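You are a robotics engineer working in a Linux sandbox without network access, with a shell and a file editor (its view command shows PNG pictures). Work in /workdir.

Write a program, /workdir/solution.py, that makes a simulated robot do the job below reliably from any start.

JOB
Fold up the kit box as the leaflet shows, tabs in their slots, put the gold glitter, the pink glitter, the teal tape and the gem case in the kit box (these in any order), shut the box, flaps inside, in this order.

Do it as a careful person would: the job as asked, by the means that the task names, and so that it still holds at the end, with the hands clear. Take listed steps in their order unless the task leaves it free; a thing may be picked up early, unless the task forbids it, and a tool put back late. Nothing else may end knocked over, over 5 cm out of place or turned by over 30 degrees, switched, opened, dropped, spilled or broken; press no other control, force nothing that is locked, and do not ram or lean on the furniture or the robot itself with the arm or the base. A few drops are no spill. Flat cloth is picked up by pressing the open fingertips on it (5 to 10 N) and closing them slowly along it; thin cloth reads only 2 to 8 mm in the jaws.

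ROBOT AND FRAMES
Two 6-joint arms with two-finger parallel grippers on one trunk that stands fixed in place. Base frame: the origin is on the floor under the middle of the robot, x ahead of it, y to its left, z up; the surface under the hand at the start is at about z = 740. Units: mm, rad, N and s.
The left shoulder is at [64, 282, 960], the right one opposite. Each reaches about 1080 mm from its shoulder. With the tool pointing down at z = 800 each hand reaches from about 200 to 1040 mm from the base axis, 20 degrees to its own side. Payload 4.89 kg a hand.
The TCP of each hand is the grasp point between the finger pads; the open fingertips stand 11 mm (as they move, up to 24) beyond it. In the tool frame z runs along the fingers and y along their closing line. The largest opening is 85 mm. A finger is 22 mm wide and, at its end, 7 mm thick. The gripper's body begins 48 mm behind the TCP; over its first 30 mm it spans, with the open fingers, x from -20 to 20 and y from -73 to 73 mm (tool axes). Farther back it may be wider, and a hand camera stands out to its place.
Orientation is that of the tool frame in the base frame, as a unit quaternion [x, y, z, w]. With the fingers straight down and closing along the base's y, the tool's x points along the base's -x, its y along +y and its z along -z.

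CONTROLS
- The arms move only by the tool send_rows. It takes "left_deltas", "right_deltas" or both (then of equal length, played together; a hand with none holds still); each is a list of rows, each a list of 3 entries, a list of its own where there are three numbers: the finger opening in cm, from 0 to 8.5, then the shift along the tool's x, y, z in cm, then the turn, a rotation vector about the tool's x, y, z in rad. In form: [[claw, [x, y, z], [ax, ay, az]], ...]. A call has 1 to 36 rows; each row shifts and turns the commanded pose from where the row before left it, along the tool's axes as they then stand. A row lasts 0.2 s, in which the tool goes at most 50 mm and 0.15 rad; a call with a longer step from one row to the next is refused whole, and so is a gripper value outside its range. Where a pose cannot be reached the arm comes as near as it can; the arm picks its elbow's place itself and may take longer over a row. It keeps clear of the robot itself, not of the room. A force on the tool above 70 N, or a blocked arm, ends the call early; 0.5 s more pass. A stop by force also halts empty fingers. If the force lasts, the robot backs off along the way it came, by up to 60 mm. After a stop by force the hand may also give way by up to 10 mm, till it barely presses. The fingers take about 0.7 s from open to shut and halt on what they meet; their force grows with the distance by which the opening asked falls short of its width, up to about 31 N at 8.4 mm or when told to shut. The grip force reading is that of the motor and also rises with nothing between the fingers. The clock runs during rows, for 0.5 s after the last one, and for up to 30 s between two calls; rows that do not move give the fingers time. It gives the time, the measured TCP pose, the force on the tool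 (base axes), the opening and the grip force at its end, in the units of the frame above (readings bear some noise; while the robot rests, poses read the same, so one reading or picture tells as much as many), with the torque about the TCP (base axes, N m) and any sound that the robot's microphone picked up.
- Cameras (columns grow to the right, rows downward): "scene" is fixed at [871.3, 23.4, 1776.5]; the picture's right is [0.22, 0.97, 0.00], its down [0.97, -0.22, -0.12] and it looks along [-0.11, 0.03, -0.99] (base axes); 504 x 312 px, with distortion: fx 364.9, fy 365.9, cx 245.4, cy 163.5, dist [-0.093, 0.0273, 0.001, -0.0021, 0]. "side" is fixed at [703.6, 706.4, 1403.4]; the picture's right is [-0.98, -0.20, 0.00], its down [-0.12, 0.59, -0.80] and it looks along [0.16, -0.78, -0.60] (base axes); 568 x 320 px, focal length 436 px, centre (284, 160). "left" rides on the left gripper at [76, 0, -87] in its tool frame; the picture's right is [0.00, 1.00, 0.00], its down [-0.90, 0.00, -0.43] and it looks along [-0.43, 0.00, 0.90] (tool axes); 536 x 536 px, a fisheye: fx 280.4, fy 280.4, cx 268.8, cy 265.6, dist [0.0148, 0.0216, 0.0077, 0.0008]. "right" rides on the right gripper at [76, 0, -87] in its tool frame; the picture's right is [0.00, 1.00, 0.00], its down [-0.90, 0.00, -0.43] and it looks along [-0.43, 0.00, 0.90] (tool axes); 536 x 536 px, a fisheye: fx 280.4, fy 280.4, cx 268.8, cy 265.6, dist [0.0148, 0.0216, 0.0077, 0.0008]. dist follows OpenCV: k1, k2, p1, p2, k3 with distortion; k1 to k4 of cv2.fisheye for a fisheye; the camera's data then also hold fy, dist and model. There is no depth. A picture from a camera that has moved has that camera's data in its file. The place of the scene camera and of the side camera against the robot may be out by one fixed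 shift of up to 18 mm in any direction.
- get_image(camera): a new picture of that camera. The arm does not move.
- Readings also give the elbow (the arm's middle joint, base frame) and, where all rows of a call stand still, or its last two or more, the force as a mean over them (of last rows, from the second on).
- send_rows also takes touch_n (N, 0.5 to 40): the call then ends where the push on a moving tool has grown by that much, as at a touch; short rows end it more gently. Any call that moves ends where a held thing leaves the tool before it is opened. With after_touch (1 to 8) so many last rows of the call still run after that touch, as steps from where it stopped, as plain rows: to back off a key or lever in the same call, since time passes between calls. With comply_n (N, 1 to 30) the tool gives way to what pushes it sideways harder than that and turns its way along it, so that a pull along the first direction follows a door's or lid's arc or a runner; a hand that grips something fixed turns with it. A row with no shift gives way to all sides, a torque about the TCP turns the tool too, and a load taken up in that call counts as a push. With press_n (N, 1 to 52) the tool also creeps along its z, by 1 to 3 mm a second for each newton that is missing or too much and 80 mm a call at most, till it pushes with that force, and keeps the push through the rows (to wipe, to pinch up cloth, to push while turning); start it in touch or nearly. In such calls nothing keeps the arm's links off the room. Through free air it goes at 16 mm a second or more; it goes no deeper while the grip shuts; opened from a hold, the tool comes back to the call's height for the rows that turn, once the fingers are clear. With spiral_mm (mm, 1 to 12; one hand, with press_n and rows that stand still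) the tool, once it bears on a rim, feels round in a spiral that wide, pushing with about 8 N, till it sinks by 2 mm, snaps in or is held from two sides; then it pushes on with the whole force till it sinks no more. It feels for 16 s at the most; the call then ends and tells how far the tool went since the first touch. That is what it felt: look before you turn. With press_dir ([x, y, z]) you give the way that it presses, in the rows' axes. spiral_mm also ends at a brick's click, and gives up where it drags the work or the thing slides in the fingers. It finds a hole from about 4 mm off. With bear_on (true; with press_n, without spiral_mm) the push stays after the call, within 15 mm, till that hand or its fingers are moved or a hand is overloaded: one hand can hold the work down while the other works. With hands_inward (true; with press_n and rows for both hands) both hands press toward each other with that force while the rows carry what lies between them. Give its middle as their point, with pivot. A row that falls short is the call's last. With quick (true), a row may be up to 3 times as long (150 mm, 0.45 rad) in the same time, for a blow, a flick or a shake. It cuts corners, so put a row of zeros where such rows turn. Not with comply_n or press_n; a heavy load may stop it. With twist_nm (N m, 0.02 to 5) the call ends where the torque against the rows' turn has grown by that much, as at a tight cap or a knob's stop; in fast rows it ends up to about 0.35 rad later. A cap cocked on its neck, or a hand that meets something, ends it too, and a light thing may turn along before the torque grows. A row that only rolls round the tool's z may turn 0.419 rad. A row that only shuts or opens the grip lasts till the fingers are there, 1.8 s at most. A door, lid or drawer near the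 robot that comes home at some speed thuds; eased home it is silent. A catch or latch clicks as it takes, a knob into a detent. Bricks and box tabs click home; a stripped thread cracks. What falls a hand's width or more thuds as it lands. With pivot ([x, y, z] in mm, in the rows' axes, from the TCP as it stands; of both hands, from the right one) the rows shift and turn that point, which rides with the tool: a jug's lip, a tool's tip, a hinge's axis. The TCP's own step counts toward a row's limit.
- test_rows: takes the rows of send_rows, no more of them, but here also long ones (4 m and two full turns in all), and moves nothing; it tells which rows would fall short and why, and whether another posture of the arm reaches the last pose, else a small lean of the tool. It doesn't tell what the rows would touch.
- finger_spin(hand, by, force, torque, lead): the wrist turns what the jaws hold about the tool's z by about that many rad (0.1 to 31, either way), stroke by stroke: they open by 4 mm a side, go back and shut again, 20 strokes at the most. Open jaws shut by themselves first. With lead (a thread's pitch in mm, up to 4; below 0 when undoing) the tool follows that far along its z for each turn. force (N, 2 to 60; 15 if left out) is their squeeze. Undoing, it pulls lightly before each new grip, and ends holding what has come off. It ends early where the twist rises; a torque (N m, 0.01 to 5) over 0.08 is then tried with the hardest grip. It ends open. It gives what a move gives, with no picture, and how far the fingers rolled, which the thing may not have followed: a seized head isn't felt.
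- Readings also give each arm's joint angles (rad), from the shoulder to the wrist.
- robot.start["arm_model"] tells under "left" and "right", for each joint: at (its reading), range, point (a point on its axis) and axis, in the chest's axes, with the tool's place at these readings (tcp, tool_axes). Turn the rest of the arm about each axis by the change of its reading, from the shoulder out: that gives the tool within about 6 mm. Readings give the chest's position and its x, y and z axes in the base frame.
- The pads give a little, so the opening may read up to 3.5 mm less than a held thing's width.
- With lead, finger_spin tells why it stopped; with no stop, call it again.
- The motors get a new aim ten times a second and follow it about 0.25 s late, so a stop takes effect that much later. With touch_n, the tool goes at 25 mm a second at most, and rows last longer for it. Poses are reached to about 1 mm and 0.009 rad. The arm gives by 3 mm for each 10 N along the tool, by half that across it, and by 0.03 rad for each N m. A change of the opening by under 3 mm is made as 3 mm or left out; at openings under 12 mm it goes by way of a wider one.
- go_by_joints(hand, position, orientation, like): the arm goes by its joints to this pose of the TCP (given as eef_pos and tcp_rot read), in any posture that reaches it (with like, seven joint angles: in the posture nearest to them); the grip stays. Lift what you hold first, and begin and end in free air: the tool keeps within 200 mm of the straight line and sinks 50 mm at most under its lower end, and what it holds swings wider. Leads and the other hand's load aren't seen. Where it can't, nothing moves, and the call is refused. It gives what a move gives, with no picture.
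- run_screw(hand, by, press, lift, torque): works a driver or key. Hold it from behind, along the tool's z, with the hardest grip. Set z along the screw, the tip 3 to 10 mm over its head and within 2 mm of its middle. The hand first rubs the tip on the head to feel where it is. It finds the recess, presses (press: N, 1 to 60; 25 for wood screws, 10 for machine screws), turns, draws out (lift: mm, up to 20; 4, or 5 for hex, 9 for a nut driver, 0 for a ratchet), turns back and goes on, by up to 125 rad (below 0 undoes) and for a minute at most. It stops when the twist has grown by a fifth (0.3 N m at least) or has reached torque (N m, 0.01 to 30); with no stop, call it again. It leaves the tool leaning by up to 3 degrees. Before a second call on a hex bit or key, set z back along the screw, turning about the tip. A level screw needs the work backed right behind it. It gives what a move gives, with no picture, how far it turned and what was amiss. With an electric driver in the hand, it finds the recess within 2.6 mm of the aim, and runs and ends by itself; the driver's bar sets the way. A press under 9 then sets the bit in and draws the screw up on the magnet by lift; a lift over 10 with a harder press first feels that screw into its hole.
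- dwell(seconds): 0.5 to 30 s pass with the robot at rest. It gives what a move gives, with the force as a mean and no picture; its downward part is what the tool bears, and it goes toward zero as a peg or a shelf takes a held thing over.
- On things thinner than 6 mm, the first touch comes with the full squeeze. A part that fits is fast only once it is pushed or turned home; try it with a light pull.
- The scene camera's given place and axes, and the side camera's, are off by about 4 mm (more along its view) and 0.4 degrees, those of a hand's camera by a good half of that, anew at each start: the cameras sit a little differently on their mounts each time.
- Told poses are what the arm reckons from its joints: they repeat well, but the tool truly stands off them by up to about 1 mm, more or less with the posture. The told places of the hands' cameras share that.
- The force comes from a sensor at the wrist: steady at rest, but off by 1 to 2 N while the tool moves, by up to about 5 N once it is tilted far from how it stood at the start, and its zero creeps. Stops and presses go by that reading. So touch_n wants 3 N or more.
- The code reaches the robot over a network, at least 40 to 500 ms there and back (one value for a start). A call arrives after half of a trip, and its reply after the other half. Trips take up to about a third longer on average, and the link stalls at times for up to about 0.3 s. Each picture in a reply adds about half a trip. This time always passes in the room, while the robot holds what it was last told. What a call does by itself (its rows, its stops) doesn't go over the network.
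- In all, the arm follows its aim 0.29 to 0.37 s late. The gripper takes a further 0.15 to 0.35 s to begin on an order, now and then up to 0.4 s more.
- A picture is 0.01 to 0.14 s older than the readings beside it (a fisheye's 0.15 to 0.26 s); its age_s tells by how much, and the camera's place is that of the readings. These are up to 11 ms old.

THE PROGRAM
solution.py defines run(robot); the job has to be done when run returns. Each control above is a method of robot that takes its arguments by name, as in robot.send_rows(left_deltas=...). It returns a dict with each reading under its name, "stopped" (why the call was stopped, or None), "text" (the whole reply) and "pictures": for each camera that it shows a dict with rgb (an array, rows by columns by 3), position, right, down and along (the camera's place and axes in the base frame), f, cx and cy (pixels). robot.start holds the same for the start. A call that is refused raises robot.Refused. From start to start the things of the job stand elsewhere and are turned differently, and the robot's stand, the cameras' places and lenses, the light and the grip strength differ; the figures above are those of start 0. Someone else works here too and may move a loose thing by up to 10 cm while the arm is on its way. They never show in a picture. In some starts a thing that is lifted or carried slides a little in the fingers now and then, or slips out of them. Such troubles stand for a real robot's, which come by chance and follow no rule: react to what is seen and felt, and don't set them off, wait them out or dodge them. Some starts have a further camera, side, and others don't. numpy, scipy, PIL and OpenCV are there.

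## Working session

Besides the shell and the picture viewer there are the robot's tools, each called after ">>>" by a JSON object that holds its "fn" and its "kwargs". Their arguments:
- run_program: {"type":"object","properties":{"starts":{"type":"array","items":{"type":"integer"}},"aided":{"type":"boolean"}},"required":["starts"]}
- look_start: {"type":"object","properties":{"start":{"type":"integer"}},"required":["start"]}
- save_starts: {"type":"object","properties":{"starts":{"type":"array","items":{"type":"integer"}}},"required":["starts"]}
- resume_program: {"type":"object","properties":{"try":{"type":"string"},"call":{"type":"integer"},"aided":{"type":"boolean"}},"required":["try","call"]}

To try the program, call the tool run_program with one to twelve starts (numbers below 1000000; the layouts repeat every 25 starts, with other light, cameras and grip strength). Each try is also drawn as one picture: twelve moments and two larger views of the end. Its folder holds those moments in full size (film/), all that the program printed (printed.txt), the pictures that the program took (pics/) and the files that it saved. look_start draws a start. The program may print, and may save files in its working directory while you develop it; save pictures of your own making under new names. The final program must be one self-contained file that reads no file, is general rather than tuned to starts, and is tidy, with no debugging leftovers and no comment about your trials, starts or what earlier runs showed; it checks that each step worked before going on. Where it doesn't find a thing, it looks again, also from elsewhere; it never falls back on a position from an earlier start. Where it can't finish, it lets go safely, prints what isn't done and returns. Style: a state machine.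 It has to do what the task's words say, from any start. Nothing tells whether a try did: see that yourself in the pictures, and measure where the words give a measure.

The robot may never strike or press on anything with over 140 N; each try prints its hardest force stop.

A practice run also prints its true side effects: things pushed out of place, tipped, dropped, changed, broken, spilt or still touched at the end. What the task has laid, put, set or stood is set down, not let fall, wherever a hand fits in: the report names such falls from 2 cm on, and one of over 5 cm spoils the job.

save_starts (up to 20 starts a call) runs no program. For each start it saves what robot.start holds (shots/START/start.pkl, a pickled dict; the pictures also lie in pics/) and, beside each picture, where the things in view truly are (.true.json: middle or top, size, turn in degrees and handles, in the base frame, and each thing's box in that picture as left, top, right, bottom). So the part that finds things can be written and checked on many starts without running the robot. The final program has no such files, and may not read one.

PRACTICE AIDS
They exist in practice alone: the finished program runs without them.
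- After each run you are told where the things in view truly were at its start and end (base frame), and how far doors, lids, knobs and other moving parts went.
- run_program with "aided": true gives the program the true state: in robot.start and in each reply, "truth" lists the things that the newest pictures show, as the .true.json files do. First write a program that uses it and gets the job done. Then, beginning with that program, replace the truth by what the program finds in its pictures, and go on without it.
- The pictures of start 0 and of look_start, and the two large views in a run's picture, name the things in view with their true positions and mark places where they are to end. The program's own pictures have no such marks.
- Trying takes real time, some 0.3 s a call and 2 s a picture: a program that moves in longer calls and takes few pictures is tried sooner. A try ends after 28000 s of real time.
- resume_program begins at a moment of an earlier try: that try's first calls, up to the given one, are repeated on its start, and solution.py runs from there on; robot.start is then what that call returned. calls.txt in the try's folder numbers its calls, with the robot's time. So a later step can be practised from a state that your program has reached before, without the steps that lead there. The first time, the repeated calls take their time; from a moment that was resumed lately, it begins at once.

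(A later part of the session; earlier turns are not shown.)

```bash
cd /workdir/src; cat a_base.py b_arms.py
```

```text
"""Fold the kit box, put the four craft things in it and shut it.

Lengths are in mm, angles in degrees, forces in N. Work on the box is written in the box's own
frame: the origin is on the table under the middle of its floor, y points to the lid, z up, and x
to the side that is farther from the robot. The hand at the front wall's end is `front`, the hand
at the lid's end is `rear`.
"""
import re
from collections import Counter, namedtuple

import cv2
import numpy as np
from scipy.spatial.transform import Rotation

EX, EY, EZ = np.eye(3)
TABLE = 740.0
HANDS = {"left": 1, "right": -1}
FINGER = 11.0  # half of a finger's width

Pose = namedtuple("Pose", "position rotation width")


class Trouble(Exception):
    """A step did not go as it should."""


def sin(degrees):
    return np.sin(np.radians(degrees))


def cos(degrees):
    return np.cos(np.radians(degrees))


def unit(vector):
    return np.asarray(vector, float) / np.linalg.norm(vector)


def wrap(degrees):
    return (degrees + 180) % 360 - 180


def other_hand(hand):
    return "left" if hand == "right" else "right"


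def tip_length(width):
    """How far the fingertips stand beyond the TCP at this opening."""
    return np.sqrt(57.5 ** 2 - (37 - (85.4 - min(width, 85)) / 2) ** 2) - 33


class Frame:
    """A frame on the table. Its y has the given heading; side -1 mirrors its x."""

    def __init__(self, x, y, heading, side=1):
        self.x, self.y, self.heading, self.side = x, y, heading, side
        self.origin = np.array([x, y, TABLE])
        self.axes = np.array([[side * sin(heading), cos(heading), 0],
                              [-side * cos(heading), sin(heading), 0],
                              [0, 0, 1]])

    def to_base(self, points):
        return self.origin + np.asarray(points, float) @ self.axes.T

    def from_base(self, points):
        return (np.asarray(points, float) - self.origin) @ self.axes

    def moved(self, dx=0.0, dy=0.0, turn=0.0):
        """The frame shifted along its own axes and turned about its origin."""
        x, y, _ = self.to_base([dx, dy, 0])
        return Frame(x, y, self.heading + turn, self.side)

    def steps_to(self, goal):
        """Frames on the straight way to the goal, the goal included."""
        turn = wrap(goal.heading - self.heading)
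        parts = np.linspace(0, 1, int(abs(turn) / 6) + 2)[1:]
        return [Frame(self.x + k * (goal.x - self.x), self.y + k * (goal.y - self.y),
                      self.heading + k * turn, self.side) for k in parts]

    def tool(self, tip, camera=-EX, lean=0.0, toward=None, width=0.0):
        """The pose with the middle of the fingertips at `tip` and the hand's camera on the side
        `camera`. The hand leans from the upright to the side `toward`, by default the camera's."""
        z = self.axes @ (-sin(lean) * (camera if toward is None else toward) - cos(lean) * EZ)
        x = self.axes @ camera
        x = unit(x - z * (x @ z))
        rotation = Rotation.from_matrix(np.column_stack([x, np.cross(z, x), z]))
        return Pose(self.to_base(tip) - z * tip_length(width), rotation, width)


BASE = Frame(0, 0, 90)


# ---------------------------------------------------------------------------------------- the arms

class Arms:
    """Moves the hands through poses and keeps their last readings."""

    MAX_STRETCH = 805

    def __init__(self, robot):
        self.robot = robot
        self.reading = robot.start
        self.clicks = 0
        self.aim = {}
        for hand in HANDS:
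            self.aim[hand] = self.measured(hand, min(85.0, self.opening(hand)))

    def opening(self, hand):
        return self.reading[hand + "_width"]

    def force(self, hand):
        return np.array(self.reading[hand + "_contact_force"])

    def measured(self, hand, width=None):
        return Pose(np.array(self.reading[hand + "_eef_pos"]),
                    Rotation.from_quat(self.reading[hand + "_tcp_rot"]),
                    self.aim[hand].width if width is None else width)

    def tip(self, hand):
        pose = self.measured(hand)
        return pose.position + pose.rotation.apply(EZ) * tip_length(self.opening(hand))

    @staticmethod
    def stretch(hand, pose):
        """The distance that upper arm and forearm have to span for this pose."""
        along = pose.rotation.apply(EZ)
        wrist = pose.position - 242 * along - [60, 420 * HANDS[hand], 960]
        offset = np.arcsin(min(1.0, 134 / np.hypot(wrist[0], wrist[1])))
        bearing = np.arctan2(wrist[1], wrist[0]) + HANDS[hand] * offset
        ahead = np.array([np.cos(bearing), np.sin(bearing), 0])
        wrist = wrist - 100 * unit(np.cross(along, np.cross(EZ, ahead)))
        return np.hypot(wrist @ ahead, wrist[2])

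    def nearest(self, hand, poses):
        """The first of these poses that the hand reaches."""
        for pose in poses:
            if self.stretch(hand, pose) <= self.MAX_STRETCH:
                return pose
        raise Trouble("the place is out of reach")

    def note(self, reading):
        self.reading = reading
        self.clicks += sum(line.count("click") for line in reading["text"].splitlines()
                           if line.startswith("heard"))

    def send(self, rows, **options):
        """Plays the rows; returns why they stopped early, or an empty string."""
        deltas = {hand + "_deltas": hand_rows for hand, hand_rows in rows.items()}
        self.note(self.robot.send_rows(**deltas, **options))
        if any("out of reach" in key for key in self.reading):
            return "out of reach"
        return self.reading["stopped"] or ""

    def plan(self, paths, speed, turn_rate):
        """Rows for all hands, in step with each other, and the waypoint that each row leads to."""
        rows, leads_to = {hand: [] for hand in paths}, []
        now = {hand: self.aim[hand] for hand in paths}
        for index in range(max(map(len, paths.values()))):
            goal = {hand: path[min(index, len(path) - 1)] for hand, path in paths.items()}
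            shift = {hand: goal[hand].position - now[hand].position for hand in paths}
            turn = {hand: (now[hand].rotation.inv() * goal[hand].rotation).as_rotvec()
                    for hand in paths}
            seconds = max(max(np.linalg.norm(shift[hand]) / speed,
                              np.linalg.norm(turn[hand]) / turn_rate) for hand in paths)
            count = int(seconds / 0.2) + 1
            for hand in paths:
                for k in range(count):
                    axes = now[hand].rotation * Rotation.from_rotvec(turn[hand] * k / count)
                    rows[hand].append([goal[hand].width / 10,
                                       (axes.inv().apply(shift[hand]) / count / 10).tolist(),
                                       (turn[hand] / count).tolist()])
            leads_to += [index] * count
            now = goal
        return rows, leads_to

    def move(self, paths, speed=200, rest=1, carrying=False, **options):
        """Moves each hand through its list of poses. Returns whether a touch ended the move."""
        rows, leads_to = self.plan(paths, speed, 0.65)
        for hand, path in paths.items():
            rows[hand] += [[path[-1].width / 10, [0, 0, 0], [0, 0, 0]]] * rest
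        for first in range(0, len(leads_to) + rest, 36):
            stop = self.send({hand: rows[hand][first:first + 36] for hand in paths}, **options)
            if not stop:
                continue
            number = re.search(r"row (\d+)", stop)
            row = min(first + (int(number.group(1)) - 1 if number else 0), len(leads_to) - 1)
            for hand in paths:
                self.aim[hand] = self.measured(hand, rows[hand][row][0] * 10)
            if "as much as was asked" in stop:
                return True
            if carrying or "left the tool" not in stop:
                raise Trouble(stop)
            # Card that slides off an open finger reads as a loss of grip: go on.
            remainder = {hand: path[min(leads_to[row], len(path) - 1):]
                         for hand, path in paths.items()}
            return self.move(remainder, speed, rest, **options)
        for hand, path in paths.items():
            self.aim[hand] = path[-1]
        return False

    def lower(self, paths):
        """A slow move that should touch nothing."""
        if self.move(paths, touch_n=6):
            raise Trouble("something is in the way of the fingers")

    def shifted(self, hand, offset):
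        return self.aim[hand]._replace(position=self.aim[hand].position + offset)

    def grip(self, width, hand):
        self.move({hand: [self.aim[hand]._replace(width=width)]}, rest=3)

    def pinch(self, hand, least, most, what):
        """Shuts the fingers on something whose thickness lies between these two."""
        for _ in range(4):
            self.grip(0, hand)
            if self.opening(hand) < most:
                break
        if not least < self.opening(hand) < most:
            raise Trouble(what + " is not between the fingers")

    def press(self, force, hand, shift=0):
        """Presses straight down, also while the hand shifts, and goes on pressing."""
        down = self.aim[hand].rotation.inv().apply(-EZ).tolist()
        self.move({hand: [self.shifted(hand, shift)]}, speed=25, rest=4,
                  press_n=force, press_dir=down, bear_on=True)
        self.aim[hand] = self.measured(hand)

    def rise(self, height, hand, along_tool=False):
        """Takes the fingertips up to this height over the table; at full stretch, also back."""
        way = self.aim[hand].rotation.apply(EZ) if along_tool else EZ
        for _ in range(2):
            missing = TABLE + height - self.tip(hand)[2]
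            if missing > 4:
                poses = (self.shifted(hand, way / way[2] * missing - back * EX)
                         for back in range(0, 300, 5))
                self.move({hand: [self.nearest(hand, poses)]})
                self.settle(hand)

    def settle(self, *hands):
        """Takes over the measured pose of free hands where it has parted from the aim."""
        for hand in hands:
            pose, aim = self.measured(hand), self.aim[hand]
            if (np.linalg.norm(pose.position - aim.position) > 1
                    or (pose.rotation.inv() * aim.rotation).magnitude() > 0.012):
                self.aim[hand] = pose

    def wait(self, seconds):
        self.note(self.robot.dwell(seconds=seconds))

    def picture(self, camera):
        return self.robot.get_image(camera=camera)["pictures"][camera]
```

```bash
cd /workdir/src; cat c_model.py d_eyes.py
```

```text
# ------------------------------------------------------------------------- the box and the things

Panel = namedtuple("Panel", "parent hinge outward outline")
NEAR, FAR = -1, 1


def both_halves(*corners):
    return list(corners) + [(-x, y) for x, y in reversed(corners)]


def blank_panels():
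    """The panels as they lie in the flat blank, parents first."""
    panels = {
        "floor": Panel(None, (0, 0), EY, both_halves((86.5, -66.5), (86.5, 66.5))),
        "front wall": Panel("floor", (0, -66.5), -EY, both_halves((87.5, -116.5), (87.5, -66.5))),
        "wall top": Panel("front wall", (0, -116.5), -EY, both_halves((84, -123.4), (84, -116.5))),
        "inner wall": Panel("wall top", (0, -123.4), -EY, both_halves(
            (31, -170.5), (31, -173.5), (65, -173.5), (65, -170.5), (81, -170.5), (84, -123.4))),
        "back wall": Panel("floor", (0, 66.5), EY, both_halves((87.5, 66.5), (87.5, 116.6))),
        "lid": Panel("back wall", (0, 116.6), EY, both_halves((83, 116.6), (83, 239.6))),
        "flap": Panel("lid", (0, 239.6), EY, both_halves((78, 239.6), (66, 282))),
    }
    pairs = {
        "side": (None, (86.5, 0), EX, [(86.5, -63.2), (136.5, -63.2), (136.5, 63.4), (86.5, 63.4)]),
        "front ear": ("side", (0, -63.2), -EY,
                      [(89.5, -122), (126, -122), (136, -102), (136, -63.2), (89.5, -63.2)]),
        "back ear": ("side", (0, 63.4), EY,
                     [(89.5, 63.4), (136, 63.4), (136, 100), (126, 119), (89.5, 119)]),
        "wing": ("lid", (82, 0), EX, [(82, 122), (93, 123.5), (100, 128), (110, 140), (120, 157),
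                                      (125.5, 170), (125.5, 217), (82, 233)]),
    }
    for kind, (parent, hinge, outward, outline) in pairs.items():
        for end in (NEAR, FAR):
            panels[paired(kind, end)] = Panel(
                paired(parent, end) if parent == "side" else parent or "floor",
                (end * hinge[0], hinge[1]), outward * [end, 1, 1],
                [(end * x, y) for x, y in outline])
    return panels


def paired(kind, end):
    return ("near " if end == NEAR else "far ") + kind


PANELS = blank_panels()
LOCKED_BY_TABS = ["front wall", "wall top", "inner wall"] + [
    paired(kind, end) for kind in ("side", "front ear") for end in (NEAR, FAR)]
SLOTS = [[(end * x, y, 3.1) for x, y in ((29, -61.5), (66, -61.5), (66, -57), (29, -57))]
         for end in (NEAR, FAR)]

Face = namedtuple("Face", "corners normal white")


def panel_faces(name):
    """The faces of a panel of the flat blank: both sides, and its edges, white where creased."""
    outline = np.array(PANELS[name].outline, float)
    creases = [panel for key, panel in PANELS.items()
               if panel.parent and name in (key, panel.parent)]
    faces = [Face([(*corner, z) for corner in outline], normal, True)
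             for z, normal in ((0, -EZ), (3, EZ))]
    sense = np.sign(cv2.contourArea(outline.astype(np.float32), oriented=True))
    for a, b in zip(outline, np.roll(outline, -1, 0)):
        creased = any(abs(((a + b) / 2 - crease.hinge) @ crease.outward[:2]) < 1.2
                      for crease in creases)
        faces.append(Face([(*a, 0), (*b, 0), (*b, 3), (*a, 3)],
                          sense * unit([b[1] - a[1], a[0] - b[0], 0]), creased))
    if name == "floor":
        faces += [Face(slot, EZ, False) for slot in SLOTS]
    return faces


class Shape:
    """The faces of the card for given fold angles, in the box's frame."""

    FACES = {name: panel_faces(name) for name in PANELS}
    CORNERS = {name: np.vstack([face.corners for face in faces]) for name, faces in FACES.items()}
    NORMALS = {name: np.array([face.normal for face in faces]) for name, faces in FACES.items()}
    WHITE = [face.white for faces in FACES.values() for face in faces]
    SIZES = np.array([len(face.corners) for faces in FACES.values() for face in faces])
    FIRST = np.cumsum(SIZES) - SIZES

    def __init__(self, folds):
        placed = {None: (np.eye(3), np.zeros(3))}
        corners, normals = [], []
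        for name, panel in PANELS.items():
            axis = np.cross(panel.outward, EZ)
            fold = Rotation.from_rotvec(axis * np.radians(folds[name])).as_matrix()
            hinge = np.array([*panel.hinge, 1.5])
            turn, shift = placed[panel.parent]
            turn, shift = placed[name] = turn @ fold, turn @ (hinge - fold @ hinge) + shift
            corners.append(self.CORNERS[name] @ turn.T + shift)
            normals.append(self.NORMALS[name] @ turn.T)
        self.corners, self.normals = np.vstack(corners), np.vstack(normals)
        self.middles = np.add.reduceat(self.corners, self.FIRST) / self.SIZES[:, None]


def on_inner_wall(angles):
    """The (y, z) of the inner face of a fingertip that rests near the inner wall's edge, for these
    angles of the front wall, its top and the inner wall. At first the finger's back touches."""
    headings = np.cumsum(angles)
    thickness = 7 if headings[2] < 180 else 0
    lengths = np.array([50, 6.9, 37 + thickness])
    return (-66.5 - lengths @ cos(headings) - 1.5 * sin(headings[2]) - thickness,
            1.5 + lengths @ sin(headings) - 1.5 * cos(headings[2]))


# size: length, width and height; colour: least and most hue, least saturation; place: in the box
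Thing = namedtuple("Thing", "size colour place")
THINGS = {
    "gold glitter": Thing((38, 38, 20), (-98, -55, 0.35), (3, -22)),
    "pink glitter": Thing((38, 38, 20), (-8, 64, 0.27), (3, 27)),
    "teal tape": Thing((42, 42, 18), (158, 212, 0.2), (52, 3)),
    "gem case": Thing((50, 34, 18), (62, 108, 0.2), (-46, 3)),
}
BOARD = 8.0  # height of the board that the things stand on

Spot = namedtuple("Spot", "place heading support")


def thing_corners(thing, spot):
    """Points round the foot and the top of a thing, in the base frame."""
    length, width, height = thing.size
    if length == width:
        outline = [(length / 2 * cos(angle), width / 2 * sin(angle)) for angle in range(0, 360, 15)]
    else:
        outline = both_halves((width / 2, -length / 2), (width / 2, length / 2))
    return Frame(*spot.place, spot.heading).to_base(
        [(x, y, spot.support + z) for x, y in outline for z in (0, height)])


def in_box(spot, box):
    x, y, _ = box.from_base([*spot.place, TABLE])
    return abs(x) < 80 and abs(y) < 60


# ---------------------------------------------------------------------------------------- the eyes

def project(picture, points):
    """Pixels of points in the base frame, and whether the picture shows them."""
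    offset = points - np.array(picture["position"])
    x, y, z = (offset @ np.array(picture[axis]) for axis in ("right", "down", "along"))
    k = picture.get("dist", np.zeros(5))
    if picture.get("model") == "fisheye":
        radius = np.hypot(x, y) + 1e-9
        angle = np.arctan2(radius, z)
        gain = angle * np.polyval([*k[::-1], 1], angle ** 2) / radius
        u, v = x * gain, y * gain
    else:
        u, v = x / np.maximum(z, 1), y / np.maximum(z, 1)
        r2 = u * u + v * v
        gain = 1 + r2 * (k[0] + r2 * (k[1] + r2 * k[4]))
        u, v = (u * gain + 2 * k[2] * u * v + k[3] * (r2 + 2 * u * u),
                v * gain + 2 * k[3] * u * v + k[2] * (r2 + 2 * v * v))
    column = picture["cx"] + picture["f"] * u
    row = picture["cy"] + picture.get("fy", picture["f"]) * v
    rows, columns = picture["rgb"].shape[:2]
    shown = ((z > 0.4 * np.hypot(x, y)) & (column > 1) & (column < columns - 2)
             & (row > 1) & (row < rows - 2))
    return column.astype(np.float32), row.astype(np.float32), shown


def disc(radius):
    return cv2.getStructuringElement(cv2.MORPH_ELLIPSE, (2 * max(1, round(radius)) + 1,) * 2)


def blur(image, sigma):
    return cv2.GaussianBlur(image.astype(np.float32), (0, 0), sigma)


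def blobs(mask, radius):
    """The mask without its thin lines and specks."""
    return cv2.morphologyEx(mask.astype(np.uint8), cv2.MORPH_OPEN, disc(radius))


def centroid(outline):
    moments = cv2.moments(outline)
    return np.array([moments["m10"], moments["m01"]]) / moments["m00"]


class View:
    """A picture redrawn on a level plane: columns run along the base's x, rows along its y."""

    def __init__(self, picture, middle, reach, height, scale):
        self.eye, self.along = np.array(picture["position"]), np.array(picture["along"])
        self.plane, self.scale, self.ahead = TABLE + height, scale, 0.0
        self.corner = np.asarray(middle[:2], float) - reach
        steps = np.arange(int(2 * reach * scale)) / scale
        x, y = np.meshgrid(self.corner[0] + steps, self.corner[1] + steps)
        self.column, self.row, self.seen = project(
            picture, np.stack([x, y, np.full_like(x, self.plane)], -1))
        self.rgb = self.redrawn(np.asarray(picture["rgb"], np.float32)) + 8

    def redrawn(self, image):
        return cv2.remap(image, self.column, self.row, cv2.INTER_LINEAR)

    def pixels(self, points):
        """`ahead` is how far the camera truly stands ahead of its given place."""
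        rays = points - self.eye - self.ahead * self.along
        on_plane = rays[:, :2] * (self.eye[2] - self.plane) / np.maximum(-rays[:, 2:], 30)
        return (self.eye[:2] + on_plane - self.corner) * self.scale


class CardView(View):
    """A view in which the white card stands out by being less yellow than what is round it."""

    def __init__(self, picture, middle, reach, scale):
        super().__init__(picture, middle, reach, 3, scale)
        rgb = np.asarray(picture["rgb"], np.float32) + 8
        light = rgb.max(2)
        other = blobs(light < 0.3 * np.percentile(light, 80), 5) | blobs(light > 2 * rgb.min(2), 4)
        if picture.get("model") == "fisheye":
            column, row = round(picture["cx"]), round(picture["cy"])
            other[row + 18:, column - 22:column + 22] = 1  # the hand's own shut fingers
        self.seen &= self.redrawn(cv2.dilate(other, disc(3))) == 0
        blue = blur(np.log(self.rgb[..., 2] / self.rgb[..., 0]), 0.7)
        light = self.rgb.max(2)
        line = light / cv2.morphologyEx(light, cv2.MORPH_CLOSE, disc(4 * scale))
        blue -= 0.17 * np.clip(3 - 4 * line, 0, 1)
        self.merit = np.zeros_like(blue)
        for sigma in 24 * scale, 7 * scale:
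            around = blur(blue * self.seen, sigma) / (blur(self.seen, sigma) + 1e-4)
            blue = np.clip(blue, around - 0.12, around + 0.15)
            self.merit += np.clip((blue - around) / 0.05, -1, 1) * self.seen / 2

    def draw(self, box, shape):
        """The white of the card as it would show; higher faces hide lower ones."""
        canvas = np.zeros(self.seen.shape, np.uint8)
        corners = np.round(self.pixels(box.to_base(shape.corners)) * 16).astype(np.int32)
        facing = ((box.from_base(self.eye) - shape.middles) * shape.normals).sum(1) > 0
        for i in np.argsort(shape.middles[:, 2]):
            if facing[i]:
                polygon = corners[shape.FIRST[i]:shape.FIRST[i] + shape.SIZES[i]]
                cv2.fillPoly(canvas, [polygon], int(shape.WHITE[i]), shift=4)
        return canvas

    def score(self, box, shape):
        return cv2.sumElems(cv2.copyTo(self.merit, self.draw(box, shape)))[0]

    def slide(self, box, shape, turns, reach):
        """The best pose among these turns and all shifts up to `reach`."""
        pad = round(reach * self.scale)
        merit = np.pad(self.merit, pad)
        best, best_score = box, -np.inf
        for turn in turns:
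            drawn = self.draw(box.moved(turn=turn), shape).astype(np.float32)
            _, score, _, peak = cv2.minMaxLoc(cv2.matchTemplate(merit, drawn, cv2.TM_CCORR))
            if score > best_score:
                dx, dy = (np.array(peak) - pad) / self.scale
                best = Frame(box.x + dx, box.y + dy, box.heading + turn, box.side)
                best_score = score
        return best

    def climb(self, box, shape):
        """Improves a pose by ever smaller steps."""
        ways = np.array([[1, 0, 0], [0, 1, 0], [0, 0, 0.4], [0.5, 0, 0.4]])
        best = self.score(box, shape)
        for step in 2, 1, 0.5:
            for _ in range(8):
                nearby = [box.moved(*(sign * step * way)) for sign in (1, -1) for way in ways]
                scores = [self.score(pose, shape) for pose in nearby]
                if max(scores) <= best:
                    break
                best, box = max(scores), nearby[int(np.argmax(scores))]
        return box

    def calibrate(self, box, shape):
        """Finds the camera's place along its view from the known size of the flat blank."""
        fits = []
        for self.ahead in np.arange(-12.0, 13, 1.5):
            pose = self.climb(box, shape)
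            fits.append((self.score(pose, shape), self.ahead))
        self.ahead = np.mean([ahead for _, ahead in sorted(fits)[-3:]])

    def agreement(self, box, shape):
        """How well the picture bears out the drawn outline: near 1 if it does, near 0 if not."""
        drawn = self.draw(box, shape)
        rim = (cv2.morphologyEx(drawn, cv2.MORPH_GRADIENT, disc(5 * self.scale)) > 0) & self.seen
        inside, outside = self.merit[rim & (drawn > 0)], self.merit[rim & (drawn == 0)]
        return (inside.mean() - outside.mean()) / 2 if min(inside.size, outside.size) > 200 else 0.0


class ColourView(View):
    """A view in which the things are told by hue and saturation, the table counting as grey."""

    def __init__(self, picture, middle, reach, scale):
        super().__init__(picture, middle, reach, 15, scale)
        rgb = np.asarray(picture["rgb"], np.float32).reshape(-1, 3) + 8
        light = rgb.max(1)
        plain = (light >= np.median(light)) & (light < 1.45 * rgb.min(1)) & (light < 255)
        grey = np.median(rgb[plain] / light[plain, None], 0) if plain.any() else 1
        red, green, blue = np.moveaxis(np.log(blur(self.rgb, 0.7) / grey), 2, 0)
        self.hue = np.degrees(np.arctan2(blue - green, red - green))
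        self.saturation = np.hypot(blue - green, red - green)

    def patches(self, thing):
        """The convex outlines of the patches that have the thing's colour and about its size."""
        least, most, saturation = thing.colour
        hued = self.seen & ((self.hue - least) % 360 < most - least)
        for factor in 1, 1.2, 1.45:
            mask = (hued & (self.saturation > factor * saturation)).astype(np.uint8)
            mask = cv2.morphologyEx(mask, cv2.MORPH_CLOSE, disc(2 * self.scale))
            for contour in cv2.findContours(mask, cv2.RETR_EXTERNAL, cv2.CHAIN_APPROX_SIMPLE)[0]:
                hull = cv2.convexHull(contour).astype(np.float32)
                if 300 < cv2.contourArea(contour) / self.scale ** 2 < 6000:
                    yield hull

    def fit(self, thing, patch, heading, support):
        """The spot at which the thing covers the patch, and how well it does, from 0 to 1."""
        spot = Spot(self.corner + centroid(patch) / self.scale, heading, support)
        for _ in range(3):
            outline = cv2.convexHull(self.pixels(thing_corners(thing, spot)).astype(np.float32))
            miss = (centroid(patch) - centroid(outline)) / self.scale
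            spot = spot._replace(place=spot.place + miss)
        shared, _ = cv2.intersectConvexConvex(patch, outline)
        return shared / (cv2.contourArea(patch) + cv2.contourArea(outline) - shared), spot

    def find(self, thing, support, least=0.6):
        """The spot where the thing shows best, or None."""
        headings = [0] if thing.size[0] == thing.size[1] else range(0, 180, 2)
        fits = [self.fit(thing, patch, heading, support)
                for patch in self.patches(thing) for heading in headings]
        mark, spot = max(fits, key=lambda fit: fit[0], default=(0, None))
        DEBUG['fits']=sorted((round(f[0],2) for f in fits if spot is None or np.linalg.norm(f[1].place-spot.place)>20),reverse=True)[:1]; DEBUG['mark']=mark
        return spot if mark > least else None


Fit = namedtuple("Fit", "mark box folds ahead")


class Eyes:
    """Finds the box and the things in pictures, which come as a dict by camera."""

    def __init__(self):
        self.ahead = None
        self.scene_shift = np.zeros(3)
        self.misses = [], []

    def align_scene(self, rough, box):
        """Takes the scene camera's shift from where it and the hands' cameras saw the blank."""
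        shift = box.to_base([0, 50, 0]) - rough.to_base([0, 50, 0])
        if np.linalg.norm(shift) < 28:
            self.scene_shift = shift

    def corrected(self, camera, picture):
        if camera != "scene":
            return picture
        return {**picture, "position": np.array(picture["position"]) + self.scene_shift}

    def without_bias(self, seen, felt, axis):
        """The hands' cameras miss the box by a steady few mm, learnt where it was also felt."""
        miss = felt.origin - seen.origin
        if axis is not None and abs(miss[axis]) < 4.5 and np.linalg.norm(miss) < 8:
            self.misses[axis].append(miss[axis])
        dx, dy = (np.mean(misses) if misses else 0 for misses in self.misses)
        return Frame(seen.x + dx, seen.y + dy, seen.heading, seen.side)

    @staticmethod
    def find_thing(picture, name, middle, reach, support):
        view = ColourView(picture, middle, reach, 1.5 if reach < 200 else 0.7)
        return view.find(THINGS[name], support)

    @staticmethod
    def contents(pictures, box):
        """The spots of the things that the pictures show in the open box, by name."""
        views = [ColourView(picture, box.origin, 120, 1) for picture in pictures.values()]
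        found = {}
        for name, thing in THINGS.items():
            spots = [spot for spot in (view.find(thing, 3, 0.4) for view in views)
                     if spot and in_box(spot, box)]
            if spots:
                found[name] = spots[0]._replace(place=np.mean([spot.place for spot in spots], 0))
        return found

    @staticmethod
    def search_box(picture, folds, side):
        """The likeliest pose of the box anywhere in front of the robot, or None."""
        view, shape = CardView(picture, (780, 0), 640, 0.3), Shape(folds)
        box = view.climb(view.slide(Frame(780, 0, 0, side), shape, range(0, 360, 5), 450), shape)
        DEBUG['mark']=view.agreement(box, shape)
        return box if view.agreement(box, shape) > 0.2 else None

    @staticmethod
    def fit_folds(views, poses, folds, name, angles):
        """The best of these angles for a crease; the old one stays unless it is clearly beaten."""
        def merit(angle):
            shape = Shape({**folds, name: angle})
            return (sum(view.score(pose, shape) for view, pose in zip(views, poses))
                    - 1.5 * min(abs(angle - folds[name]), 25))

        folds[name] = max([folds[name], *angles], key=merit)

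    def fit_box(self, views, poses, expected, doubtful):
        """Refines the pose in each view, and the fold angles. Views that disagree fit nothing."""
        folds = dict(expected)
        locked = LOCKED_BY_TABS if folds["wall top"] > 80 else ()
        for _ in range(2):
            poses = [view.climb(pose, Shape(folds)) for view, pose in zip(views, poses)]
            for name in doubtful:
                self.fit_folds(views, poses, folds, name, range(-24, 127, 6))
            for name in PANELS:
                if folds[name] and name not in locked:
                    self.fit_folds(views, poses, folds, name, folds[name] + np.arange(-6, 7, 2))
        shape = Shape(folds)
        poses = [view.climb(pose, shape) for view, pose in zip(views, poses)]
        marks = [view.agreement(pose, shape) for view, pose in zip(views, poses)]
        x, y, heading = np.array([(pose.x, pose.y, pose.heading) for pose in poses]).T
        agreed = min(marks) > 0.2 and np.hypot(np.ptp(x), np.ptp(y)) < 14 and np.ptp(heading) < 4
        box = Frame(x.mean(), y.mean(), heading.mean(), poses[0].side)
        return Fit(np.mean(marks) * agreed, box, folds, [view.ahead for view in views])

    def find_box(self, pictures, box, expected, doubtful):
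        """The fit of the box to the pictures, or None. The search starts from what is expected,
        and widens unless that fits well; the doubtful creases are tried at all angles."""
        middle, shape = box.to_base([0, 50, 0]), Shape(expected)
        coarse, views = ([CardView(picture, middle, 330, scale) for picture in pictures.values()]
                         for scale in (0.4, 1))
        fits = []
        for turns, reach in (range(-4, 5, 2), 15), (range(-45, 46, 3), 130):
            poses = [view.slide(box, shape, turns, reach) for view in coarse]
            for view, pose, ahead in zip(views, poses, self.ahead or (0.0, 0.0)):
                view.ahead = ahead
                if not self.ahead and not any(expected.values()):
                    view.calibrate(pose, shape)
            fits.append(self.fit_box(views, poses, expected, doubtful))
            if fits[0].mark > 0.5:
                break
        best = max(fits, key=lambda fit: fit.mark)
        DEBUG['marks']=[best.mark]; DEBUG['all']=[f.mark for f in fits]
        if best.mark < 0.3:
            return None
        self.ahead = best.ahead
        return best
```

```bash
cd /workdir/src; sed -n 1,400p e_job.py
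```

```text
# ----------------------------------------------------------------------------------------- the job

Grasp = namedtuple("Grasp", "hand pose back lean radius edge")

WIDE = 80  # the rear hand's opening as it shuts the lid
MOST_VISITS = {"fold_sides": 14, "pack": 24, "recover": 14}


def backed(grasp, height, width, lift=0):
    """The grasp's pose, drawn back along the fingers to this height and lifted straight up."""
    position, rotation, _ = grasp.pose
    shift = lift * EZ - rotation.apply(EZ) * height / cos(grasp.lean)
    return Pose(position + shift, rotation, width)


class Job:
    """The states of the job. Each checks by the last look whether its step is done; if not, it
    does the step and looks again. It returns the name of the next state."""

    def __init__(self, robot):
        self.arms = Arms(robot)
        self.eyes = Eyes()
        self.box = self.front = self.rear = self.board = self.grasp = None
        self.work_x, self.roomy_x = 745, 820
        self.folds = dict.fromkeys(PANELS, 0.0)
        self.doubtful = []
        self.packed, self.slides, self.failed_ways = {}, Counter(), []
        self.step = "survey"

    # -- looking

    def picture(self, camera):
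        return self.eyes.corrected(camera, self.arms.picture(camera))

    def park_pose(self, hand, back=0):
        return BASE.tool([self.work_x - 90 - back, 340 * HANDS[hand], 215])

    def park(self, back):
        self.arms.move({hand: [self.park_pose(hand, back)] for hand in HANDS}, rest=2)

    def hover(self, higher):
        """Takes both hands over the box and returns their pictures."""
        arms = self.arms
        flat_lid = self.folds["back wall"] < 15
        x, y, _ = self.box.to_base([0, 45 if flat_lid else 20, 0])
        height = (165 if flat_lid else 215) + higher
        arms.move({hand: [arms.nearest(hand, (
            BASE.tool([x - 10 - back, y + side * (110 + back / 2), height])
            for back in range(0, 400, 10)))] for hand, side in HANDS.items()}, rest=2)
        arms.settle(*HANDS)
        return {hand: self.picture(hand) for hand in HANDS}

    def expect(self, angles):
        """Notes where these creases should come to rest; the next look measures them afresh."""
        self.folds.update(angles)
        self.doubtful += angles

    def look(self, felt=None):
        """Finds the box, its folds and what is in it. `felt` is the axis of the base along which
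        the fingers have just told the box's place."""
        for higher in 0, 50, 25:
            pictures = self.hover(higher)
            found = self.eyes.find_box(pictures, self.box, self.folds, self.doubtful)
            if found:
                break
            self.park(2 * higher)
            rough = self.eyes.search_box(self.picture("scene"), self.folds, self.box.side)
            self.box = rough or self.box
        else:
            raise Trouble("the box is not in sight")
        self.box = self.eyes.without_bias(found.box, self.box, felt)
        self.folds, self.doubtful = found.folds, []
        if self.folds["back wall"] > 15 and self.folds["lid"] < 45:
            self.packed = self.eyes.contents(pictures, self.box)

    def find_thing(self, picture, name, middle=(850, 0), reach=600):
        spot = self.eyes.find_thing(picture, name, middle, reach, BOARD)
        if spot and self.board:
            across, along, _ = self.board.from_base([*spot.place, TABLE])
            if abs(across) > 28 or abs(along) > 150:
                return self.eyes.find_thing(picture, name, middle, reach, 0.0)
        return spot

    def locate(self, name):
        """Where a thing stands. If no camera shows it, the hands move aside and look again."""
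        for back in None, 0, 120:
            if back is not None:
                self.park(back)
            for camera in ("scene", *HANDS):
                spot = self.find_thing(self.picture(camera), name)
                if spot:
                    return spot
        raise Trouble(f"the {name} is not in sight")

    def tip(self, hand):
        return self.box.from_base(self.arms.tip(hand))

    def push(self, hand):
        return self.arms.force(hand) @ self.box.axes

    # -- holding and moving the box

    def pin(self, hand, x, y, force, lean, other):
        """One hand presses the card on the table while the other goes to the pose `other`."""
        camera = EY if hand == self.rear else -EY
        contact = 3 + FINGER * sin(lean)
        self.arms.move({hand: [self.box.tool([x, y, 70], camera, lean)], other_hand(hand): [other]})
        self.arms.lower({hand: [self.box.tool([x, y, contact + 3], camera, lean)]})
        self.arms.press(force, hand)

    def pinch_pose(self, box, height=25, width=0):
        return box.tool([0, -63, height])._replace(width=width)

    def pinch_front_wall(self, other):
        arms = self.arms
        arms.move({self.front: [self.pinch_pose(self.box, 70, 34)], self.rear: [other]})
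        arms.lower({self.front: [self.pinch_pose(self.box, 25, 34)]})
        arms.pinch(self.front, 6, 13, "the front wall")

    def carry(self, goal):
        """Slides the box by its pinched front wall."""
        path = [self.pinch_pose(step, 25.5) for step in self.box.steps_to(goal)]
        self.arms.move({self.front: path + [self.pinch_pose(goal)]}, speed=70, carrying=True)
        self.box = goal

    def release_front_wall(self):
        """Lets go, and presses the tabs home again: every pinch eases them a little."""
        arms, front = self.arms, self.front
        x, y, _ = self.tip(front)
        arms.grip(34, front)
        arms.rise(64, front)
        arms.move({front: [self.box.tool([x, y + 3, 63])]}, rest=3)
        arms.lower({front: [self.box.tool([x, y + 3, 58])]})
        arms.press(45, front)
        arms.wait(2)
        arms.rise(80, front)

    def work_place(self, x=None):
        """Where both hands reach all of the box: lengthwise across the robot's front."""
        side = self.box.side
        return Frame(x or self.work_x, -105 * side, 90 * side, side)

    def blank_place(self):
        """For the near side the blank lies farther off, to have table under the fingers."""
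        return self.work_place(self.roomy_x if NEAR in self.unfolded("side", 70) else self.work_x)

    def packing_place(self):
        """The open lid points at the robot."""
        return Frame(self.work_x, 0, 180, self.box.side)

    def astray(self, goal):
        return (np.hypot(goal.x - self.box.x, goal.y - self.box.y) > 15
                or abs(wrap(goal.heading - self.box.heading)) > 5)

    def bring(self, goal):
        """Slides the box to the goal unless it is there."""
        if self.astray(goal):
            self.pinch_front_wall(self.park_pose(self.rear))
            self.carry(goal)
            self.release_front_wall()

    def let_go(self):
        """Puts back what is held, opens what is pinched and draws the hands back; the hand that
        holds the box down goes last."""
        arms, grasp = self.arms, self.grasp
        for hand in HANDS:
            arms.aim[hand] = arms.measured(hand)
        if grasp and arms.opening(grasp.hand) > 12:
            arms.rise(85, grasp.hand, along_tool=True)
            arms.move({grasp.hand: [backed(grasp, 70, 0), backed(grasp, 20, 0)]}, speed=120)
            arms.move({grasp.hand: [backed(grasp, -4, 0)]}, touch_n=4, rest=0)
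        self.grasp = None
        for hand in sorted(HANDS, key=lambda hand: arms.force(hand)[2]):
            if arms.opening(hand) > arms.aim[hand].width + 1.2:
                arms.grip(min(85, arms.opening(hand) + 20), hand)
            arms.rise(215 if self.folds["flap"] > 40 else 120, hand, along_tool=True)

    # -- folding

    def edge_pose(self, hinge, outward, camera, radius, height):
        """The flat side of the shut fingers stands `radius` outside the crease."""
        return self.box.tool(np.array([*hinge, height]) + outward * (radius + FINGER + 1), camera)

    def lift_edge(self, hand, hinge, outward, length, camera, top):
        """Breaks a crease by pushing on the panel's edge and taking it up by friction.
        The box's frame is moved to where the edge was felt."""
        arms = self.arms

        def at(radius, height):
            return self.edge_pose(hinge, outward, camera, radius, height)

        arms.move({hand: [at(length + 9, 70)]})
        arms.lower({hand: [at(length + 9, 6)]})
        arms.settle(hand)
        free = self.push(hand)
        on_table = arms.move({hand: [at(length + 9, -7)]}, speed=8, rest=0, touch_n=3)
        level = self.tip(hand)[2] - 0.6 if on_table else 0.2
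        radius = length - 4
        arms.move({hand: [at(length + 9, level), at(radius, level)]}, speed=25)
        for _ in range(6):
            load = (self.push(hand) - free) @ outward
            if load > 15.5:
                break
            radius -= min(5, (17 - load) / 1.7)
            arms.move({hand: [at(radius, level)]}, speed=25)
        else:
            raise Trouble("the panel's edge was not felt")
        felt = (self.tip(hand)[:2] - hinge) @ outward[:2] - FINGER - 1
        arc = [at(radius - length * (1 - cos(angle)) - 2.5 * min(1, angle / 25),
                  level + 0.6 + (length - (length - radius) / 4) * sin(angle))
               for angle in np.linspace(0, top, 7)[1:]]
        arms.move({hand: arc}, speed=25)
        lifted = (self.push(hand) - free) @ outward > 4
        arms.move({hand: [at(length + 9, length * sin(top)), at(length + 9, level + 2)]}, speed=100)
        if not lifted:
            raise Trouble("the panel slid off the fingers")
        self.box = self.box.moved(*(outward[:2] * (felt - length)))

    def fold_panel(self, hand, name, along, length, camera, bend, seconds, rest):
        """Lifts a panel and bends it past upright, so that it springs back to the angle `rest`."""
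        arms, outward = self.arms, PANELS[name].outward
        hinge = np.array(PANELS[name].hinge) + np.abs(outward[1::-1]) * along
        if self.folds[name] < 20:
            self.lift_edge(hand, hinge, outward, length, camera, 32)
        else:
            arms.move({hand: [self.edge_pose(hinge, outward, camera, length + 9, 70)]})
            arms.lower({hand: [self.edge_pose(hinge, outward, camera, length + 9, 3)]})

        def at(angle):
            if angle < 90:
                overlap = np.interp(angle, [11, 45, 90], [length * sin(11) - 1, 10, 10.5])
                radius = length * cos(angle) - np.interp(angle, [30, 60], [4, 0])
                height = length * sin(angle) - overlap
            else:
                radius = (length - 12) * cos(angle)
                height = 1.5 + (length - 12) * sin(angle) - 1.5 * cos(angle)
            return self.edge_pose(hinge, outward, camera, radius + 1.5 * sin(angle) - 1, height)

        self.expect({name: rest})
        arms.move({hand: [at(a) for a in np.linspace(11, bend, int(bend / 9) + 1)]}, speed=45)
        arms.wait(seconds)
        arms.move({hand: [at(a) for a in np.linspace(bend, 70, 6)[1:]]}, speed=100, rest=0)
        arms.move({hand: [arms.shifted(hand, self.box.axes @ (15 * outward + 60 * EZ))]})

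    def ear_pose(self, end, row, angle, lean, gap=0.0, height=18):
        """The shut fingers stand against an ear's outside; row is -1 in front, 1 at the back."""
        along = np.array([-end * sin(angle), row * cos(angle), 0])
        normal = np.array([end * cos(angle), row * sin(angle), 0])
        corner = np.clip(3 * normal, -1, 1) * [FINGER, 8, 0]
        tip = [end * 86.5, row * 63.2, height] + 42 * along + (1.5 + gap) * normal + corner
        return self.box.tool(tip, lean=lean, toward=row * EY)

    def fold_ear(self, hand, end, row, bend, lean):
        arms = self.arms
        arms.move({hand: [self.ear_pose(end, row, 0, lean, 26, 75)]})
        arms.lower({hand: [self.ear_pose(end, row, 0, lean, 26)]})
        self.expect({paired("front ear" if row < 0 else "back ear", end): 88})
        arms.move({hand: [self.ear_pose(end, row, a, lean) for a in np.linspace(0, bend, 16)]},
                  speed=50)
        arms.wait(8)
        arms.move({hand: [self.ear_pose(end, row, a, lean) for a in np.linspace(bend, 65, 6)[1:]]},
                  speed=100, rest=0)
        arms.rise(80, hand)

    def astride_pose(self, outer, inner):
        """The open fingertips are at these (y, z), one outside the front wall and one inside."""
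        (y, z), (dy, dz) = np.add(outer, inner) / 2, np.subtract(inner, outer)
        return self.box.tool([52, y, z], -EX, np.degrees(np.arctan2(dz, dy)), -EY, np.hypot(dy, dz))

    def raise_flat_wall(self):
        """Breaks the inner wall's crease, then pushes it up and over with the inner finger."""
        arms, front = self.arms, self.front
        self.lift_edge(front, (0, -120), -EY, 50.5, -EY, 50)
        self.box = self.box.moved(dy=-1)
        sweep = [(-66.5 - radius * cos(angle), min(72, radius * sin(angle) - 12))
                 for angle, radius in zip(range(10, 90, 10), (99, 96, 94, 93, 92, 92, 92, 92))]
        self.expect({"front wall": 45})
        self.folds.update({"wall top": 15, "inner wall": 70})
        sweep.append((-52.5, 72))
        arms.move({front: [self.box.tool([0, y - FINGER, z], -EY) for y, z in sweep]}, speed=45)
        arms.move({front: [self.box.tool([0, -155, 72], -EY)]}, speed=100, rest=0)
        way = [(-160, 72)] + [on_inner_wall(angles) for angles in (
            (33, 1, 33), (48, 3, 39), (62, 5, 45), (76, 7, 52), (86, 9, 58), (90, 11, 72))]
        poses = [self.astride_pose((y - 50, z), (y, z)) for y, z in way]
        arms.move({front: poses[:1]})
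        arms.move({front: poses}, speed=50)

    def raise_sprung_wall(self):
        """The outer finger stands the front wall up; the other comes down on the inner wall."""
        arms, front = self.arms, self.front
        self.expect({"front wall": 45})
        arms.move({front: [self.astride_pose((-122, 90), (-39, 102))]}, rest=2)
        arms.move({front: [self.astride_pose(outer, inner) for outer, inner in (
            ((-122, 16), (-39, 28)), ((-103, 24), (-21, 42)), ((-89, 37), (-10, 66)),
            ((-69, 43), (3, 86)))]}, speed=50)
        for inner in (-12, 86), (-28, 82), (-28, 64):
            arms.move({front: [self.astride_pose((-69, 43), inner)]}, speed=40, rest=2)

    def roll_inner_wall(self):
        """Rolls the inner wall down behind the front wall, till both are pinched. The fingertip
        keeps to one spot of the card, since it would jam rather than slide."""
        for angles in (12, 90), (13, 106), (15, 120), (27, 120), (38, 120), (48, 120), (57, 120):
            y, z = on_inner_wall((90, *angles))
            self.arms.move({self.front: [self.astride_pose((-70, z), (y, z))]}, speed=25, rest=2)
        self.arms.pinch(self.front, 6, 13, "the doubled front wall")

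    def unfolded(self, kind, least):
        return [end for end in (NEAR, FAR) if self.folds[paired(kind, end)] < least]

    # -- packing

    def choose_grasp(self, thing, spot, hands=tuple(HANDS)):
        """The grasp within reach that leans least and comes most squarely at the board."""
        length, width, _ = thing.size
        inward = self.board.axes[:, 0] * -np.sign(self.board.axes[0, 0])
        first, step = (self.board.heading, 10) if length == width else (spot.heading, 90)
        choices = []
        for turn in range(0, 360, step):
            back = np.array([sin(first + turn), -cos(first + turn), 0])
            askew = np.degrees(np.arccos(np.clip(back @ inward, -1, 1)))
            cost = 0.7 * askew + 60 * sum(back @ way > cos(25) for way in self.failed_ways)
            span, depth = (width, length) if turn % 180 else (length, width)
            for lean in range(10, 58, 2) if back[0] < 0.3 else ():
                height = 2 + FINGER * sin(lean)
                beyond = (14 - height) * sin(lean) / cos(lean)
                tip = np.array([*spot.place, spot.support + height]) - beyond * back
                pose = BASE.tool(tip, back, lean, width=span)
                edge = (depth / 2 - beyond, -height)
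                choices += [(cost + lean + self.arms.stretch(hand, pose) / 1000,
                             Grasp(hand, pose, back, lean, depth / 2, edge))
                            for hand in hands
                            if self.arms.stretch(hand, pose) < self.arms.MAX_STRETCH - 8]
        if not choices:
            raise Trouble("a thing lies out of reach")
        return min(choices, key=lambda choice: choice[0])[1]

    def place_pose(self, thing, grasp, above):
        """The hand stands more upright in the box than at the grasp, so the thing comes down on its
        far edge and then tips flat."""
        if abs(thing.place[0]) < 20:
            back = EY
        else:
            back = EX * np.sign(self.box.axes[1, 0]) * HANDS[grasp.hand]
        lean = max(0, grasp.lean - 28)
        tilt, (ahead, up) = grasp.lean - lean, grasp.edge
        ahead, up = ahead * cos(tilt) + up * sin(tilt), up * cos(tilt) - ahead * sin(tilt)
        tip = np.array([*thing.place, 3 - up + above]) - (grasp.radius - ahead) * back
        return self.box.tool(tip, back, lean, width=grasp.pose.width)

    def slide_thing(self, name, spot, goal):
        """Both fingertips, too far apart to enter the tape's hole, press lightly on a thing's top
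        and slide it to an (x, y) of the box. They go a little farther, since the thing lags."""
        arms, hand = self.arms, "left" if spot.place[1] > 0 else "right"
        start = self.box.from_base([*spot.place, TABLE])[:2]
        stroke = goal - start + np.clip(0.4 * (goal - start), -10, 10)
        if name in self.packed:
            start = np.clip(start, [-57, -40], [57, 42])
        end = arms.nearest(hand, (self.box.tool([*start + stroke, 100], EY, lean, width=18)
                                  for lean in range(0, 40, 5)))

        def at(height):
            return end._replace(position=end.position - self.box.axes @ [*stroke, 100 - height])

        self.slides[name] += 1
        arms.move({hand: [at(100), at(62)], other_hand(hand): [self.park_pose(other_hand(hand))]})
        arms.move({hand: [at(8)]}, touch_n=4, rest=0)
        arms.press(4, hand)
        arms.press(4, hand, self.box.axes @ [*stroke, 0])
        arms.rise(80, hand)
        arms.rise(215, hand)
        self.look()

    def misplaced(self, name):
        """Whether a thing in the box lies where another is to go, or where the flaps go."""
        thing, spot = THINGS[name], self.packed[name]
        corners = self.box.from_base(thing_corners(thing, spot))
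        off_place = np.linalg.norm(corners.mean(0)[:2] - thing.place) > 12
        return (np.abs(corners[:, 0]).max() > 79 or corners[:, 1].min() < -52
                or off_place and len(self.packed) < len(THINGS))

    def put_in(self, name, spot):
        """Looks at a thing from close by, picks it up and sets it down at its place in the box."""
        arms, thing = self.arms, THINGS[name]
        grasp = self.choose_grasp(thing, spot)
        hand = grasp.hand
        over = arms.nearest(hand, (backed(grasp, up, 70, 140 - up) for up in range(0, 150, 10)))
        arms.move({hand: [over], other_hand(hand): [self.park_pose(other_hand(hand))]}, rest=2)
        spot = self.find_thing(self.picture(hand), name, spot.place, 140)
        if spot is None:
            raise Trouble(f"the {name} is no longer where it was")
        grasp = self.choose_grasp(thing, spot, [hand])
        wide = grasp.pose.width + 18
        arms.move({hand: [backed(grasp, 70, wide), backed(grasp, 30, wide)]})
        arms.settle(hand)
        self.failed_ways.append(grasp.back)
        arms.lower({hand: [backed(grasp, 0, wide)]})
        arms.pinch(hand, 14, wide - 6, f"the {name}")
        self.grasp, self.failed_ways, held = grasp, [], arms.opening(hand)
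```

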